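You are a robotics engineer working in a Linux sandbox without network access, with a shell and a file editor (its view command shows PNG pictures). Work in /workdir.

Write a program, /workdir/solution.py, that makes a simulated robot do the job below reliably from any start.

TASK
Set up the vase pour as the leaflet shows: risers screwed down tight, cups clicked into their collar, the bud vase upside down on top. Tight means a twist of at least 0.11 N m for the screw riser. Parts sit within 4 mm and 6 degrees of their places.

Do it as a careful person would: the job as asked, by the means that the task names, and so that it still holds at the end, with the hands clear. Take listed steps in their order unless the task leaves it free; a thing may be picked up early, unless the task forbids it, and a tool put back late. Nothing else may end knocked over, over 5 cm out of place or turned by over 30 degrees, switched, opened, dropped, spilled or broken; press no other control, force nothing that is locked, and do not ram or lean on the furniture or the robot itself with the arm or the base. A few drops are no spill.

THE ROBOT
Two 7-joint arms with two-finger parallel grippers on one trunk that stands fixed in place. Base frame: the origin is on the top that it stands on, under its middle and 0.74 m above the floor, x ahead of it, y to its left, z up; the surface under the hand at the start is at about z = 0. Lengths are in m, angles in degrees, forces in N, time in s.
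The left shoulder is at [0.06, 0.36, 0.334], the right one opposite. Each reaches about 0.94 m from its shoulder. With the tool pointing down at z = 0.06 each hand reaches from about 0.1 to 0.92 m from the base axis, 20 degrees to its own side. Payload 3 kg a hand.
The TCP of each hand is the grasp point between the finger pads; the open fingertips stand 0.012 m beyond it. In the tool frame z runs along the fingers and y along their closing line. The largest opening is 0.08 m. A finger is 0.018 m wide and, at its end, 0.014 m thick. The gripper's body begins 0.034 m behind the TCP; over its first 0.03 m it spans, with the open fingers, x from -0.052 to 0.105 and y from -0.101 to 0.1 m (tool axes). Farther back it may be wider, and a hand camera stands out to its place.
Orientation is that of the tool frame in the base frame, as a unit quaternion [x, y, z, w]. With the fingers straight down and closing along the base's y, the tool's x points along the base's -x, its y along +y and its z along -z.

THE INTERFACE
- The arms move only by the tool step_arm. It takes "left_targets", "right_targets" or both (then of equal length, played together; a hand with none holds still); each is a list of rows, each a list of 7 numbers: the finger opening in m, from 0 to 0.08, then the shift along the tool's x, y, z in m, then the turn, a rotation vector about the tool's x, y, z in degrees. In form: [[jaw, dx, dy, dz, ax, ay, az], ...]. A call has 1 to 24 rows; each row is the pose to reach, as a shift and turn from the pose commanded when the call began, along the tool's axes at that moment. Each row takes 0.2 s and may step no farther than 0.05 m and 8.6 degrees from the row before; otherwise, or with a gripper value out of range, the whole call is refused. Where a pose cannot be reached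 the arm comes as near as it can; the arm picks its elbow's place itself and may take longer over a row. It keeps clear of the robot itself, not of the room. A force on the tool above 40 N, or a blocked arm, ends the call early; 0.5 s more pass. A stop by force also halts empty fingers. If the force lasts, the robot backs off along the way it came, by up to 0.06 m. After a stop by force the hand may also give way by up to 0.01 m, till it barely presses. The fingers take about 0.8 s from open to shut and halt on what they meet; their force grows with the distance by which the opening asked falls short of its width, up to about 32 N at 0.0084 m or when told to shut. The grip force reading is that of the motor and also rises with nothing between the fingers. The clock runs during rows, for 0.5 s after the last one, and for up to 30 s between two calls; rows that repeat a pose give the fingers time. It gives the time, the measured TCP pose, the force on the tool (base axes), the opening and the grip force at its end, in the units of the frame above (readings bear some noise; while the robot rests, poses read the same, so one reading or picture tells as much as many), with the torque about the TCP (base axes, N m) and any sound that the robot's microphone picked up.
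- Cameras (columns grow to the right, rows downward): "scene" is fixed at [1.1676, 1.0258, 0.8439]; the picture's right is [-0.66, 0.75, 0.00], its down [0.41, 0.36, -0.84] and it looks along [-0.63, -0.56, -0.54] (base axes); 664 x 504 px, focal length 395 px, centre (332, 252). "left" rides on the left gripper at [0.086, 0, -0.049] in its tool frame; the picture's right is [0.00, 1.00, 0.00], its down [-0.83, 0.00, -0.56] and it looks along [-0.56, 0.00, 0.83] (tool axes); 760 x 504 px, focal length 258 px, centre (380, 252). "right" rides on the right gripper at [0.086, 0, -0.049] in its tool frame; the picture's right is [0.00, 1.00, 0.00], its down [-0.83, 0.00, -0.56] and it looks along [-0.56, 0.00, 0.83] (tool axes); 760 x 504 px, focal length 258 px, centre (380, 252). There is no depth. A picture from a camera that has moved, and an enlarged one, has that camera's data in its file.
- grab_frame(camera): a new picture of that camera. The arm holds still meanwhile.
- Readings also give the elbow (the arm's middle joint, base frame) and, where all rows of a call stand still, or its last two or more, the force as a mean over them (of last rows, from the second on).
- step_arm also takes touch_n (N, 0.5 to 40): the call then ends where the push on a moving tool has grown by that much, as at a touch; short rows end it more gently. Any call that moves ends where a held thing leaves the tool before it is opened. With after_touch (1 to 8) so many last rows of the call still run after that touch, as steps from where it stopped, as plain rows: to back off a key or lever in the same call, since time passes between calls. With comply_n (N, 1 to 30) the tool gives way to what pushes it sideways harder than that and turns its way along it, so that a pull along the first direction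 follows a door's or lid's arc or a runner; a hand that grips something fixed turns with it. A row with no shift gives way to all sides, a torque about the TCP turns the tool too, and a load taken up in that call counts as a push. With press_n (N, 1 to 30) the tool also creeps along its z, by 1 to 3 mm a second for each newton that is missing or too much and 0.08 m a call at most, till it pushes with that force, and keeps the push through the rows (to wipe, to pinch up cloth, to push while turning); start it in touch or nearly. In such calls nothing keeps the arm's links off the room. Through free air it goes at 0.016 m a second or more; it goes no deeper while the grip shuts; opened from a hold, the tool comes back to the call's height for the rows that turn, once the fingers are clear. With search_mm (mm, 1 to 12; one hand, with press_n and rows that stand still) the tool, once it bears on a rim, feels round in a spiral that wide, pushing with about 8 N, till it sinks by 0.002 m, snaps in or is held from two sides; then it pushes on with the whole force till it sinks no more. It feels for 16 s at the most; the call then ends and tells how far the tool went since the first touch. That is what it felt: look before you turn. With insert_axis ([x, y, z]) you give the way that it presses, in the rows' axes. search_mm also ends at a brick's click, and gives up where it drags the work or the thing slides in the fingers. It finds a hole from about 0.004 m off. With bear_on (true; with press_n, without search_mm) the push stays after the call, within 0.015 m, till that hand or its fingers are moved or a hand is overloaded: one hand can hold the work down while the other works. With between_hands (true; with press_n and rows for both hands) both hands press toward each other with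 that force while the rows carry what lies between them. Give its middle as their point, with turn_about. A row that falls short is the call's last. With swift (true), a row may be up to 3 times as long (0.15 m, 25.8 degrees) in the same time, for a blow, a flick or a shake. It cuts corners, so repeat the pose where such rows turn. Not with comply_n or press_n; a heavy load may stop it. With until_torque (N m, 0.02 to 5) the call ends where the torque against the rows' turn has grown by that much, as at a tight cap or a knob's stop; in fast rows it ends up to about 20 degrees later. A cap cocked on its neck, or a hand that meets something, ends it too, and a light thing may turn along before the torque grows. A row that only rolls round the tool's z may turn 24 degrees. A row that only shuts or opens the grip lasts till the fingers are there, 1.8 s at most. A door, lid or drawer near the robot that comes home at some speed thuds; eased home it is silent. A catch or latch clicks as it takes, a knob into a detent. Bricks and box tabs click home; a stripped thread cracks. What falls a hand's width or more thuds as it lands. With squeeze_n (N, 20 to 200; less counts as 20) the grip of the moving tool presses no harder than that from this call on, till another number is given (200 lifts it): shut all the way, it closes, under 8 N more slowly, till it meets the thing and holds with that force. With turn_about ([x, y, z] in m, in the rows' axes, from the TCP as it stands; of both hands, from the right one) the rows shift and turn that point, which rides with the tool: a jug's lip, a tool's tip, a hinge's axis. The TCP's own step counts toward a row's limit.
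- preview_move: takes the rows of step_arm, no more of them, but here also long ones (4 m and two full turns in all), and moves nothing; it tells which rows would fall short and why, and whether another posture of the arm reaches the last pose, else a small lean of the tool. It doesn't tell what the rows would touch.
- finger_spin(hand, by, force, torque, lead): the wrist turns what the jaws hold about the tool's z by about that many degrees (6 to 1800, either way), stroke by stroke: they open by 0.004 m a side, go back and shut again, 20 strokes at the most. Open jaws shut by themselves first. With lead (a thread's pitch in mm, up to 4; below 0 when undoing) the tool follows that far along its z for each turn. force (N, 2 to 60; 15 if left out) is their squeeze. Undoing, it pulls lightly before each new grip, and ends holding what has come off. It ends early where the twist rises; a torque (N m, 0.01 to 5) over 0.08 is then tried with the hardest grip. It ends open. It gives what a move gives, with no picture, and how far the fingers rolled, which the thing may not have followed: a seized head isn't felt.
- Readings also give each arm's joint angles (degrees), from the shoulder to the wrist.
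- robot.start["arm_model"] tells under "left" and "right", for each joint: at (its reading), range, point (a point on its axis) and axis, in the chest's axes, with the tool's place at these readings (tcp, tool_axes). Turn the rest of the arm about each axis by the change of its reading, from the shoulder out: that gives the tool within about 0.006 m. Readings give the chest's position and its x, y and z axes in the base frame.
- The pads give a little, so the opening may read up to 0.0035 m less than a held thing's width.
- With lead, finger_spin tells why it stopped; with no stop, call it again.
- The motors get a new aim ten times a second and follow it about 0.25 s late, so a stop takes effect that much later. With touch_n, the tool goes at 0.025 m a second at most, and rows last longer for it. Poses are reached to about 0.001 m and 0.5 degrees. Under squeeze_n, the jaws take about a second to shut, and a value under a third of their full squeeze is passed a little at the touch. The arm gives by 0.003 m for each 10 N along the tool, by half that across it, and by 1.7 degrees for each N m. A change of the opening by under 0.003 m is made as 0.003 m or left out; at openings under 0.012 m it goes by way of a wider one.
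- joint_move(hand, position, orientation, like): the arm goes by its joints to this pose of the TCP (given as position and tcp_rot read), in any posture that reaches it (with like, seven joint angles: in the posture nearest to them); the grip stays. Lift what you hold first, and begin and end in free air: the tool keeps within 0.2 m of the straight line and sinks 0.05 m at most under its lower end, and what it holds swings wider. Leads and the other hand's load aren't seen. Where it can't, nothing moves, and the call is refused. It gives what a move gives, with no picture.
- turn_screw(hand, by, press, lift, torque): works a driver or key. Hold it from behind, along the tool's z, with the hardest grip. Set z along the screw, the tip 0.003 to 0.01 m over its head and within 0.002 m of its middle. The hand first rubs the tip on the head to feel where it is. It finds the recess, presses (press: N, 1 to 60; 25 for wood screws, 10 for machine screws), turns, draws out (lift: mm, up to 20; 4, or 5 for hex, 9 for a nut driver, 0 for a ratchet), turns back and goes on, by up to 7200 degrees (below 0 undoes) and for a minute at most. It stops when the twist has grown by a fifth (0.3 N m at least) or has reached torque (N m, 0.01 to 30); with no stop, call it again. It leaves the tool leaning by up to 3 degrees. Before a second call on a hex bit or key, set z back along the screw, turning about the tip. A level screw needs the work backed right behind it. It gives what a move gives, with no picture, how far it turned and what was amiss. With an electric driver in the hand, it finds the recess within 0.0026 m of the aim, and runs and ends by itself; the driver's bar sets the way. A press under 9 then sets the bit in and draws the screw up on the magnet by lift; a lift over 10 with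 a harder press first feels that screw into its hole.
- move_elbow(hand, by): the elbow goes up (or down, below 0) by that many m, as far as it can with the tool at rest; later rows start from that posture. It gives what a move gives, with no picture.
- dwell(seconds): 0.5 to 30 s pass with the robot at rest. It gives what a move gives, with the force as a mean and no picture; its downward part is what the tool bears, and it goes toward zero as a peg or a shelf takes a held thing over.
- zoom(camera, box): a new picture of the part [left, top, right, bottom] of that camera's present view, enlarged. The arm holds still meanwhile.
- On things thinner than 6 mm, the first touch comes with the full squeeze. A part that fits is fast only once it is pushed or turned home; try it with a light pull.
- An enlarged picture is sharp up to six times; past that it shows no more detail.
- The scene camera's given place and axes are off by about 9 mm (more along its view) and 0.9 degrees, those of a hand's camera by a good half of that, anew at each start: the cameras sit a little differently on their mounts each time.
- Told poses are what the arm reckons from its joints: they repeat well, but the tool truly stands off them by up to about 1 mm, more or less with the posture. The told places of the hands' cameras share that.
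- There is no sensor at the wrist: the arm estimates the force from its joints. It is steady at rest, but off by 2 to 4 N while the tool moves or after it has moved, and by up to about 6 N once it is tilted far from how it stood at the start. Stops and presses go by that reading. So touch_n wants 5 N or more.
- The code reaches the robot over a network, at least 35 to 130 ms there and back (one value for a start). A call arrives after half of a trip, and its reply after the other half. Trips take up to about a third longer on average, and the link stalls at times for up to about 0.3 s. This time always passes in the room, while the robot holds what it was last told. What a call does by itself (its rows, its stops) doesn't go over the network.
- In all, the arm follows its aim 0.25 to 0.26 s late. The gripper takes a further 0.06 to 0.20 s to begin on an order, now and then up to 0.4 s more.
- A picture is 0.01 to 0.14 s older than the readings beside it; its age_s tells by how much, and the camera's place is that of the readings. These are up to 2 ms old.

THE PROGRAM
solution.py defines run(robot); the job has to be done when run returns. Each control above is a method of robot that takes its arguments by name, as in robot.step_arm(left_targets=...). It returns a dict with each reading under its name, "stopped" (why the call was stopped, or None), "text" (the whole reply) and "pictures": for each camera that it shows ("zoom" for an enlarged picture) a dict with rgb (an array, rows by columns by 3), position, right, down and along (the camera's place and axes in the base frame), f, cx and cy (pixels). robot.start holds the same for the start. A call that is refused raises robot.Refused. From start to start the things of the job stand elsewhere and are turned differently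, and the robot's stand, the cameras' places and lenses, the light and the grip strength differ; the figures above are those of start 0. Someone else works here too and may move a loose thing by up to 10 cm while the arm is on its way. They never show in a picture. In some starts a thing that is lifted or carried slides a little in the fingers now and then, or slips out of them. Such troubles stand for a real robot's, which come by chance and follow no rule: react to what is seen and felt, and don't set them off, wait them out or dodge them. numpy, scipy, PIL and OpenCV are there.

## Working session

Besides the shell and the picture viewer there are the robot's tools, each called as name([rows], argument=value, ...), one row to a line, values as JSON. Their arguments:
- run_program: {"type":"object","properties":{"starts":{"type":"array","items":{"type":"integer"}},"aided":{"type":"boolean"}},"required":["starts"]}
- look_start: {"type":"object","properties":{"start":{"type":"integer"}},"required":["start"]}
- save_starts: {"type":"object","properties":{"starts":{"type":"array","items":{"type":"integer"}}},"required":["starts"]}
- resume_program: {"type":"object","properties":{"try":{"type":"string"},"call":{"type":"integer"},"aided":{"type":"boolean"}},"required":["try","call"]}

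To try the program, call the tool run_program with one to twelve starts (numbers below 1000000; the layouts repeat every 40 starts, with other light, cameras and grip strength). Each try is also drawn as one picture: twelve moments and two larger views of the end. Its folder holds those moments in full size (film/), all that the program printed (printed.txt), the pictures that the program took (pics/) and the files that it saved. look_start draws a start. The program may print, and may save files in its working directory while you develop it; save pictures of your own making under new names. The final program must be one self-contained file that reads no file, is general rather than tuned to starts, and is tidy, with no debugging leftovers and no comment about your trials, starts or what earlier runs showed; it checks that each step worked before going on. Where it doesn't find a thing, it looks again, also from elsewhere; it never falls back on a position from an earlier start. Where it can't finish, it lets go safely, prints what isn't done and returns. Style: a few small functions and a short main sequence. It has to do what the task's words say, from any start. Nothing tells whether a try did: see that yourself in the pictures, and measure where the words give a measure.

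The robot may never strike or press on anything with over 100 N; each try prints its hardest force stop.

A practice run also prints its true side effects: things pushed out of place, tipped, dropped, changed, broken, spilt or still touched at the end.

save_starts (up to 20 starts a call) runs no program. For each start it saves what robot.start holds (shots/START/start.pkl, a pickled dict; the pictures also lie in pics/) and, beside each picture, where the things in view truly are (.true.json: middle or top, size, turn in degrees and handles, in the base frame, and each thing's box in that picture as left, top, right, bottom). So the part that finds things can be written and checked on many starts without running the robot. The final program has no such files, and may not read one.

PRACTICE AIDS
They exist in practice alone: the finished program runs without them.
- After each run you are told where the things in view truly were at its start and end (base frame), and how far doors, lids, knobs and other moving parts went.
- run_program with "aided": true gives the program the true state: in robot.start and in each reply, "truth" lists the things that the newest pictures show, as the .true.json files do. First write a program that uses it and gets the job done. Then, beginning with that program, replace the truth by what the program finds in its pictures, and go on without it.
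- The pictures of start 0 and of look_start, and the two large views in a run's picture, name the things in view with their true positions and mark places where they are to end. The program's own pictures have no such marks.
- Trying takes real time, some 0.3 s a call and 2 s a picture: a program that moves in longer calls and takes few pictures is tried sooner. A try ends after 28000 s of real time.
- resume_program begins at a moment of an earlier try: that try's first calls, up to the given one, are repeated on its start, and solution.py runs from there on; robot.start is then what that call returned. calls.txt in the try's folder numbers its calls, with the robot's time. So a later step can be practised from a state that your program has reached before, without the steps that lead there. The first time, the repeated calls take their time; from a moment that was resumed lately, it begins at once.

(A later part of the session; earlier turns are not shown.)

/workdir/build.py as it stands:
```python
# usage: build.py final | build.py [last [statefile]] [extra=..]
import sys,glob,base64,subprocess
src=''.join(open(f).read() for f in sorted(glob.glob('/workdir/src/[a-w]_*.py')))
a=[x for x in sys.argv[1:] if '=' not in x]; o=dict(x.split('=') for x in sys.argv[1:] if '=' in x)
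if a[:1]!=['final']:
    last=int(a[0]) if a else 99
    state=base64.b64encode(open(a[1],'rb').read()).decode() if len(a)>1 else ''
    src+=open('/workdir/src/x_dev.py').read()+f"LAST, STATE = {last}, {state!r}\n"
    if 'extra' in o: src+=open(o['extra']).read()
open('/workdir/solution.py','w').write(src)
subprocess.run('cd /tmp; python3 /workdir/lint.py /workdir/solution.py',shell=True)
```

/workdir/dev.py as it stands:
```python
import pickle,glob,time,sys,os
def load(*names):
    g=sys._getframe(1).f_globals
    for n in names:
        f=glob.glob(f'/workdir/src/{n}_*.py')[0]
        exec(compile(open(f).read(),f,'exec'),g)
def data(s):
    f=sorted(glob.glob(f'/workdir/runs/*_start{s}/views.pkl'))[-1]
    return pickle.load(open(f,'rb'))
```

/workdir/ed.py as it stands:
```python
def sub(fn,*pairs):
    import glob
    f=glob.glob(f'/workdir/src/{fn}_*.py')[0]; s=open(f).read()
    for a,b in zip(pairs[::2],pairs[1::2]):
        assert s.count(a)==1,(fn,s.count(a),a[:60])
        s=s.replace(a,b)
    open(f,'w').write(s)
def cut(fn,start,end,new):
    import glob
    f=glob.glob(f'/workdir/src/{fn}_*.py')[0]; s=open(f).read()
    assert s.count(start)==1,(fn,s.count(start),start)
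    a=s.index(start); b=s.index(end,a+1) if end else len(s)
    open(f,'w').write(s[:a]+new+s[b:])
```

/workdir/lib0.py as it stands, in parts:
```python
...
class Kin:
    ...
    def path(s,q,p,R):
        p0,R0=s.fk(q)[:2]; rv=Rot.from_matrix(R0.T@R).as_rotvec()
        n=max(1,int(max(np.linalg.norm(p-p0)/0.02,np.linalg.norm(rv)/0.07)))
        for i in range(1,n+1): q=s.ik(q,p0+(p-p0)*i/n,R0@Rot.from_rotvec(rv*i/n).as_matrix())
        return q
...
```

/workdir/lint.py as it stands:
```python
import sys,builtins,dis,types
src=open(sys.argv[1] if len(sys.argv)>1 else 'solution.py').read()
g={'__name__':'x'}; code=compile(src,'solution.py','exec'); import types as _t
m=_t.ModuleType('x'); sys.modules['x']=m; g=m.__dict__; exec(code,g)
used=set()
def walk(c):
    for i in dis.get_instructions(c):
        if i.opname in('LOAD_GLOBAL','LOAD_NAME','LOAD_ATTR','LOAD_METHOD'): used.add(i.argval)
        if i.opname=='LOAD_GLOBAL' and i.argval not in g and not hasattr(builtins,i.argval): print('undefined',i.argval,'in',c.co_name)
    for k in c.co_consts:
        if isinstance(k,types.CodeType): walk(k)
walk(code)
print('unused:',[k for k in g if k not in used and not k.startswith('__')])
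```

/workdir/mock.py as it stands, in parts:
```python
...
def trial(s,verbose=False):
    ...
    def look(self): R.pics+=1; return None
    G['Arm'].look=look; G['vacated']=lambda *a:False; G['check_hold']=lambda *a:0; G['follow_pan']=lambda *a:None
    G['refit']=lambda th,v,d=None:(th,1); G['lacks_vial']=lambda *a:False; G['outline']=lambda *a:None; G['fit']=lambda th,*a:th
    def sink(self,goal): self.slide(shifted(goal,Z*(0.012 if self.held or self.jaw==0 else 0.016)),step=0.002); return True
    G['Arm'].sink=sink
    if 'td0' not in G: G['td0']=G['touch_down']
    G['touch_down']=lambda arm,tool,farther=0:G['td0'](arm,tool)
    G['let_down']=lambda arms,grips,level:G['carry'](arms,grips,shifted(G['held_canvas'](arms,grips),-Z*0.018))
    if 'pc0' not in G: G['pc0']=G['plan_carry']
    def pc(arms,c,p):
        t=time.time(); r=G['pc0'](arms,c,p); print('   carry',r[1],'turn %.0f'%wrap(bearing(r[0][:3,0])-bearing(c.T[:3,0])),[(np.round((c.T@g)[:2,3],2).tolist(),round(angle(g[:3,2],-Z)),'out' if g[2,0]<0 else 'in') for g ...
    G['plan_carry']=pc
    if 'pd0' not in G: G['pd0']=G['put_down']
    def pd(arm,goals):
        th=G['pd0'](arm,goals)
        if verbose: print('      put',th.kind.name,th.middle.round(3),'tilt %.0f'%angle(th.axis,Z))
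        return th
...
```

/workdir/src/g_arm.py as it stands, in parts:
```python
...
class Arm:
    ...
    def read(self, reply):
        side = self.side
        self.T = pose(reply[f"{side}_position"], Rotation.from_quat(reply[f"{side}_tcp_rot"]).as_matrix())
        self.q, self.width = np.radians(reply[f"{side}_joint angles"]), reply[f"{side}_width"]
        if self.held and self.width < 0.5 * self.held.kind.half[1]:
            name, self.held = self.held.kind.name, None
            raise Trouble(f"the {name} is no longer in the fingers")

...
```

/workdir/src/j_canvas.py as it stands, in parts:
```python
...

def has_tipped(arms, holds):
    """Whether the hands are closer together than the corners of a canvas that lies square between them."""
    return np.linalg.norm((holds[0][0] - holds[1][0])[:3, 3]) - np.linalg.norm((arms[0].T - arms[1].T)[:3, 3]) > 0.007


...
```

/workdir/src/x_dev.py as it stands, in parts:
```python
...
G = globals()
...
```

resume_program(try="042_start134", call=567, aided=true)

```text
start 134: the program ran to its end; ended at 1851 s after 225 calls; force stops 0; side effects: none; picture: runs/045_start134/film.png
truly, at the start (base frame, m): drip pan middle [0.591, -0.036, 0.014], turned 0.0 degrees; white canvas middle [0.638, 0.252, 0.045], turned 91.0 degrees; pocket level middle [0.698, -0.222, 0.023], turned 157.0 degrees; wide cup middle [0.448, 0.195, 0.047], turned -146.0 degrees; bud vase middle [0.479, 0.356, 0.061], turned -46.0 degrees; screw riser middle [0.625, -0.367, 0.026], turned 176.0 degrees; screw riser middle [0.631, -0.298, 0.026], turned 120.0 degrees; screw riser middle [0.629, -0.437, 0.026], turned 125.0 degrees; screw riser middle [0.534, -0.312, 0.026], turned -111.0 degrees; cup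 collar middle [0.491, -0.413, 0.022], turned -17.0 degrees; slim cup middle [0.497, -0.221, 0.026], turned 165.0 degrees; parts board middle [0.58, -0.33, 0.005], turned 90.0 degrees; parts board middle [0.588, 0.251, 0.025], turned 91.0 degrees; leaflet middle [0.26, -0.137, 0.133], turned 103.0 degrees; paint-stained t-shirt middle [0.34, -0.585, 0.054], its own corners (two of the hem, then the upper outer ends) [[0.319, -0.679, 0.002], [0.323, -0.642, 0.001], [0.418, -0.683, 0.021], [0.356, -0.68, 0.002]], the middle of its top edge [0.339, -0.536, 0.099], 12% lying open
truly, at the end (base frame, m): drip pan middle [0.587, -0.042, 0.014], turned -1.0 degrees; white canvas middle [0.65, 0.25, 0.045], turned 96.0 degrees; pocket level middle [0.495, -0.274, 0.059], turned -33.0 degrees; wide cup middle [0.454, 0.195, 0.047], turned -145.0 degrees; bud vase middle [0.482, 0.355, 0.061], turned -45.0 degrees; screw riser middle [0.652, -0.004, 0.035], turned 150.0 degrees; screw riser middle [0.651, -0.081, 0.035], turned 147.0 degrees; screw riser middle [0.524, -0.002, 0.035], turned -166.0 degrees; screw riser middle [0.523, -0.079, 0.035], turned -109.0 degrees; cup collar middle [0.491, -0.413, 0.022], turned -17.0 degrees; slim cup middle [0.646, -0.326, 0.026], turned -151.0 degrees; parts board middle [0.593, 0.253, 0.025], turned 92.0 degrees; leaflet middle [0.26, -0.137, 0.133], turned 103.0 degrees
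```

```bash
cd /workdir; grep "PEEK\|carry\|PRINT" runs/045_start134/log.txt | sed "s/('bud v'[^)]*), //" | cut -c1-170; ls runs/045_start134/pics | grep png | grep -v zoom | tr '\n' ' '
```

```text
11|1558 carry 0.09 turn 87 [('[590.2 172.1 35.3]', 10, -0.17), ('[692.6 333.8 35.3]', 10, -0.17)]
23|1583 PEEK F 1.6 [('white', '[640.0 253.0 45.0]', 0, 92.0), ('parts', '[588.0 251.0 25.0]', 0, 91.0)] span 199.9
26|1585 PEEK F 1.3 [('white', '[642.0 254.0 45.0]', 0, 92.0), ('parts', '[588.0 251.0 25.0]', 0, 91.0)] span 195.0
29|1587 PEEK F 4.0 [('white', '[642.0 252.0 45.0]', 0, 93.0), ('parts', '[588.0 251.0 25.0]', 0, 91.0)] span 192.1
32|1590 PEEK F 7.6 [('white', '[642.0 253.0 45.0]', 0, 93.0), ('parts', '[588.0 251.0 25.0]', 0, 91.0)] span 191.9
35|1592 PEEK F 11.4 [('white', '[642.0 253.0 45.0]', 0, 93.0), ('parts', '[588.0 251.0 25.0]', 0, 91.0)] span 191.6
38|1594 PEEK F 16.9 [('white', '[643.0 254.0 45.0]', 0, 93.0), ('parts', '[588.0 251.0 25.0]', 0, 91.0)] span 191.2
40|1595 PEEK lifted [('white', '[641.0 253.0 90.0]', 2, 93.0), ('parts', '[588.0 251.0 25.0]', 0, 91.0)] span 190.9
48|1606 PEEK released [('white', '[642.0 253.0 45.0]', 0, 93.0), ('parts', '[588.0 251.0 25.0]', 0, 91.0)] span 225.0
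57|1621 carry 0.09 turn 86 [('[594.0 170.8 35.4]', 10, -0.17), ('[692.3 335.1 35.4]', 10, -0.17)]
69|1645 PEEK F 0.2 [('white', '[642.0 253.0 45.0]', 0, 93.0), ('parts', '[588.0 251.0 25.0]', 0, 91.0)] span 199.7
72|1647 PEEK F 0.1 [('white', '[643.0 253.0 45.0]', 0, 94.0), ('parts', '[588.0 251.0 25.0]', 0, 91.0)] span 195.7
75|1650 PEEK F 2.6 [('white', '[643.0 253.0 45.0]', 0, 94.0), ('parts', '[588.0 251.0 25.0]', 0, 91.0)] span 192.2
78|1652 PEEK F 6.8 [('white', '[644.0 254.0 45.0]', 0, 94.0), ('parts', '[588.0 251.0 25.0]', 0, 91.0)] span 191.9
81|1654 PEEK F 12.2 [('white', '[644.0 255.0 45.0]', 0, 94.0), ('parts', '[588.0 251.0 25.0]', 0, 91.0)] span 191.5
83|1656 PEEK lifted [('white', '[644.0 252.0 90.0]', 1, 94.0), ('parts', '[588.0 251.0 25.0]', 0, 91.0)] span 191.4
91|1667 PEEK released [('white', '[643.0 252.0 45.0]', 0, 94.0), ('parts', '[588.0 251.0 25.0]', 0, 91.0)] span 225.4
100|1680 carry 0.09 turn 85 [('[596.8 170.1 35.4]', 10, -0.17), ('[693.5 335.3 35.4]', 10, -0.17)]
112|1706 PEEK F -0.1 [('white', '[645.0 253.0 45.0]', 0, 94.0), ('parts', '[588.0 251.0 25.0]', 0, 91.0)] span 197.4
115|1708 PEEK F 0.4 [('white', '[646.0 253.0 45.0]', 0, 94.0), ('parts', '[588.0 251.0 25.0]', 0, 91.0)] span 194.0
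118|1710 PEEK F 4.3 [('white', '[646.0 254.0 45.0]', 0, 94.0), ('parts', '[589.0 252.0 25.0]', 0, 91.0)] span 192.3
121|1712 PEEK F 8.5 [('white', '[646.0 254.0 45.0]', 0, 94.0), ('parts', '[589.0 252.0 25.0]', 0, 91.0)] span 191.8
124|1714 PEEK F 13.4 [('white', '[646.0 254.0 45.0]', 0, 94.0), ('parts', '[589.0 252.0 25.0]', 0, 91.0)] span 191.4
126|1715 PEEK lifted [('white', '[645.0 252.0 90.0]', 1, 95.0), ('parts', '[589.0 252.0 25.0]', 0, 91.0)] span 191.4
133|1726 PEEK released [('white', '[645.0 252.0 45.0]', 0, 95.0), ('parts', '[589.0 252.0 25.0]', 0, 91.0)] span 224.9
142|1740 carry 0.09 turn 84 [('[599.9 169.3 35.3]', 10, -0.17), ('[693.7 336.1 35.3]', 10, -0.17)]
154|1764 PEEK F 0.8 [('white', '[646.0 253.0 45.0]', 0, 95.0), ('parts', '[589.0 252.0 25.0]', 0, 91.0)] span 200.0
157|1766 PEEK F 1.2 [('white', '[646.0 253.0 45.0]', 0, 95.0), ('parts', '[589.0 252.0 25.0]', 0, 91.0)] span 197.3
160|1768 PEEK F 2.2 [('white', '[647.0 253.0 45.0]', 0, 95.0), ('parts', '[590.0 252.0 25.0]', 0, 91.0)] span 193.5
163|1771 PEEK F 6.3 [('white', '[647.0 253.0 45.0]', 0, 95.0), ('parts', '[590.0 252.0 25.0]', 0, 91.0)] span 192.3
166|1773 PEEK F 10.6 [('white', '[647.0 253.0 45.0]', 0, 95.0), ('parts', '[591.0 252.0 25.0]', 0, 91.0)] span 191.8
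169|1775 PEEK F 14.6 [('white', '[647.0 254.0 45.0]', 0, 96.0), ('parts', '[591.0 253.0 25.0]', 0, 91.0)] span 191.7
171|1776 PEEK lifted [('white', '[648.0 252.0 90.0]', 1, 96.0), ('parts', '[591.0 253.0 25.0]', 0, 91.0)] span 191.3
178|1786 PEEK released [('white', '[648.0 252.0 45.0]', 0, 96.0), ('parts', '[591.0 253.0 25.0]', 0, 91.0)] span 225.7
187|1800 carry 0.09 turn 84 [('[603.6 168.3 35.3]', 10, -0.17), ('[695.5 336.2 35.3]', 10, -0.17)]
199|1826 PEEK F 0.7 [('white', '[648.0 252.0 45.0]', 0, 96.0), ('parts', '[591.0 253.0 25.0]', 0, 91.0)] span 199.1
202|1828 PEEK F 0.8 [('white', '[649.0 252.0 45.0]', 0, 94.0), ('parts', '[591.0 253.0 25.0]', 0, 91.0)] span 195.3
205|1830 PEEK F 2.3 [('white', '[649.0 252.0 45.0]', 0, 95.0), ('parts', '[591.0 253.0 25.0]', 0, 91.0)] span 192.8
208|1832 PEEK F 5.2 [('white', '[649.0 253.0 45.0]', 0, 95.0), ('parts', '[592.0 253.0 25.0]', 0, 91.0)] span 192.3
211|1834 PEEK F 10.3 [('white', '[649.0 253.0 45.0]', 0, 95.0), ('parts', '[592.0 253.0 25.0]', 0, 91.0)] span 191.6
214|1836 PEEK F 14.6 [('white', '[650.0 254.0 45.0]', 0, 96.0), ('parts', '[593.0 253.0 25.0]', 0, 91.0)] span 191.2
216|1838 PEEK lifted [('white', '[650.0 250.0 91.0]', 1, 96.0), ('parts', '[593.0 253.0 25.0]', 0, 92.0)] span 191.1
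223|1848 PEEK released [('white', '[650.0 250.0 45.0]', 0, 96.0), ('parts', '[593.0 253.0 25.0]', 0, 92.0)] span 225.5
616_right.png 618_right.png 622_left.png 624_left.png 630_right.png 631_left.png 654_right.png 655_left.png 668_left.png 670_left.png 677_right.png 678_left.png 698_right.png 699_left.png 712_left.png 714_left.png 720_right.png 721_left.png 742_right.png 743_left.png 755_left.png 757_left.png 763_right.png 764_left.png 787_right.png 788_left.png 800_left.png 802_left.png 809_right.png 810_left.png 833_right.png 834_left.png 
```

```bash
cd /workdir; cat > /tmp/e.py <<'EOF'
import sys; sys.path.insert(0,'/workdir')
from ed import *
sub('j','''    return np.linalg.norm((holds[0][0] - holds[1][0])[:3, 3]) - np.linalg.norm((arms[0].T - arms[1].T)[:3, 3]) > 0.007
''','''    square, span = (np.linalg.norm((a - b)[:3, 3]) for a, b in ([grip for grip, _ in holds], [arm.T for arm in arms]))
    return square - span > 0.003 + 0.001 * arms[0].scene.setbacks
''')
s=open('mock.py').read()
if 'has_tipped' not in s:
    s=s.replace("    if 'pc0' not in G:","    G['has_tipped']=lambda *a:False\n    if 'pc0' not in G:")
    open('mock.py','w').write(s)
EOF
python3 /tmp/e.py; cat t64.py | head -50; (timeout 560 python3 t64.py 0 1 2 3 4 5 6 7 8 > o1.txt 2>&1 &) ; timeout 560 python3 t64.py 9 10 11 12 13 14 15 16 20 > o2.txt 2>&1; sleep 5; cat o1.txt o2.txt | grep -v "   carry" | cut -c1-200
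```

```text
# exposure of carried parts to a fall near the desk's edge
import mock,sys,io,contextlib
from mock import *
from collections import defaultdict
H=defaultdict(list); cur={}
step=Robot.step_arm
def note(s,k,T):
    a=s.arms.get(k)
    if a and a.held:
        th=Thing(a.held.kind,T@a.held.T); fall=max(th.skin[:,2].min()-0.005,0)
        up=abs(th.axis[2])>0.95 and th.kind not in (SLIM,VASE) or th.kind is LEVEL
        sig=0.01+fall*(0.2 if up else 0.55)
        rec=cur.setdefault(id(a.held),[]) ; 
        if not rec: H[th.kind.name].append(rec); cur[id(a.held),0]=a.held
        rec.append((0.4*np.exp(-s.scene.inland(th.middle)/sig),fall))
def step_arm(s,left_targets=None,right_targets=None,**kw):
    for k,rows in(('left',left_targets),('right',right_targets)):
        if rows and 'touch_n' not in kw and np.abs(np.array(rows)[:,1:]).max()>0.013:
            T0=s.T(k)
            for r in rows: note(s,k,T0@pose(r[1:4],Rotation.from_rotvec(r[4:],degrees=True).as_matrix()))
    return step(s,left_targets,right_targets,**kw)
Robot.step_arm=step_arm
jm=Robot.joint_move; J=[0]
def joint_move(s,hand,position,orientation,like):
    if s.arms.get(hand) and s.arms[hand].held:
        J[0]+=1
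        for T in line(s.T(hand),pose(position,Rotation.from_quat(orientation).as_matrix()),0.024,10): note(s,hand,T)
    return jm(s,hand,position,orientation,like)
Robot.joint_move=joint_move
tot=0;sb=0
for s in map(int,sys.argv[1:]):
    o=io.StringIO()
    with contextlib.redirect_stdout(o): trial(s)
    L=o.getvalue().strip().split('\n'); sb+=o.getvalue().count('Setback')
    if 'built 10' not in L[-1] or '!!' in o.getvalue(): print(o.getvalue())
    tot+=float(L[-1].split('cpu ')[1].split()[0])
print('setbacks',sb,'cpu',tot,'swings with load',J[0])
for k,R in H.items(): print('%-9s n %3d  mean hazard %.4f  max fall %.3f rows %.0f'%(k,len(R),np.mean([np.mean([h for h,_ in r]) for r in R]),np.mean([max(f for _,f in r) for r in R]),np.mean([len(r) for r in R])))
setbacks 11 cpu 415.0 swings with load 12
riser     n  48  mean hazard 0.0075  max fall 0.064 rows 46
vase      n  10  mean hazard 0.0790  max fall 0.278 rows 99
level     n   9  mean hazard 0.0037  max fall 0.083 rows 38
wide cup  n  12  mean hazard 0.0005  max fall 0.087 rows 49
collar    n   9  mean hazard 0.0016  max fall 0.161 rows 57
slim cup  n   9  mean hazard 0.0463  max fall 0.221 rows 58
```

```bash
cd /workdir; sleep 60; cat o1.txt | cut -c1-200; echo ---; (timeout 570 python3 t64.py 21 22 23 24 25 26 27 28 29 > o.txt 2>&1 &) ; timeout 500 python3 t64.py 30 31 32 33 34 35 36 37 38 39 > o2.txt 2>&1; cat o2.txt | cut -c1-200
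```

```text
setbacks 8 cpu 470.0 swings with load 15
riser     n  44  mean hazard 0.0135  max fall 0.076 rows 50
level     n   9  mean hazard 0.0009  max fall 0.085 rows 40
wide cup  n  11  mean hazard 0.0033  max fall 0.086 rows 48
collar    n   9  mean hazard 0.0023  max fall 0.161 rows 55
slim cup  n   9  mean hazard 0.0415  max fall 0.203 rows 59
vase      n  12  mean hazard 0.0885  max fall 0.247 rows 92
---
```

```bash
cd /workdir; sleep 20; cat o.txt | cut -c1-200; (timeout 570 python3 t64.py 30 31 32 33 34 > o1.txt 2>&1 &) ; timeout 540 python3 t64.py 35 36 37 38 39 > o2.txt 2>&1; sleep 15; cat o1.txt o2.txt | cut -c1-200
```

```text
setbacks 8 cpu 371.0 swings with load 18
riser     n  51  mean hazard 0.0073  max fall 0.060 rows 44
wide cup  n  12  mean hazard 0.0006  max fall 0.081 rows 46
level     n   9  mean hazard 0.0025  max fall 0.083 rows 37
collar    n   9  mean hazard 0.0032  max fall 0.161 rows 57
slim cup  n   9  mean hazard 0.0427  max fall 0.203 rows 55
vase      n  10  mean hazard 0.0721  max fall 0.276 rows 98
setbacks 5 cpu 317.0 swings with load 13
riser     n  24  mean hazard 0.0075  max fall 0.068 rows 46
wide cup  n   7  mean hazard 0.0010  max fall 0.098 rows 48
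level     n   6  mean hazard 0.0036  max fall 0.087 rows 42
collar    n   5  mean hazard 0.0015  max fall 0.172 rows 54
slim cup  n   5  mean hazard 0.0441  max fall 0.217 rows 58
vase      n   6  mean hazard 0.0690  max fall 0.269 rows 93
setbacks 7 cpu 378.0 swings with load 10
riser     n  30  mean hazard 0.0048  max fall 0.059 rows 46
wide cup  n   7  mean hazard 0.0002  max fall 0.073 rows 43
level     n   7  mean hazard 0.0048  max fall 0.083 rows 37
collar    n   5  mean hazard 0.0019  max fall 0.181 rows 50
slim cup  n   5  mean hazard 0.0407  max fall 0.209 rows 54
vase      n   5  mean hazard 0.0807  max fall 0.307 rows 114
```

```bash
cd /workdir; python3 build.py final; cp solution.py /tmp/solution_v36.py; rm -rf /tmp/src_v36; cp -r src /tmp/src_v36; awk 'length>130' solution.py | cut -c1-160; wc -l solution.py
```

```text
unused: ['run']
                match = cv2.matchTemplate(maps[k][row - edge:row + edge + 1, col - edge:col + edge + 1], patch, cv2.TM_CCOEFF_NORMED)
                lifted, loaded = shifted(frame @ grip, LIFT * Z), hand_balls(opening(thing.kind, grip), Thing(thing.kind, inverse(grip)))
        frames = [(pose(behind + Z * lift + np.cross(Z, way) * aside, downward(bearing(way) + yaw, pitch)), 60 * (lift + abs(aside)))
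            if (canvas.T[:3, :3] @ corner)[1] < 0 and arms[0].scene.gaps(carried(CANVAS_BALLS, path[3:-2]), without).min() > 0.008:
        return in_place(scene, thing, 0.006, 15, 0.015) + (scene.pan.distance(thing.middle) < 0.03) / 2 + room + scene.whims(1)[0] / 10
1935 solution.py
```

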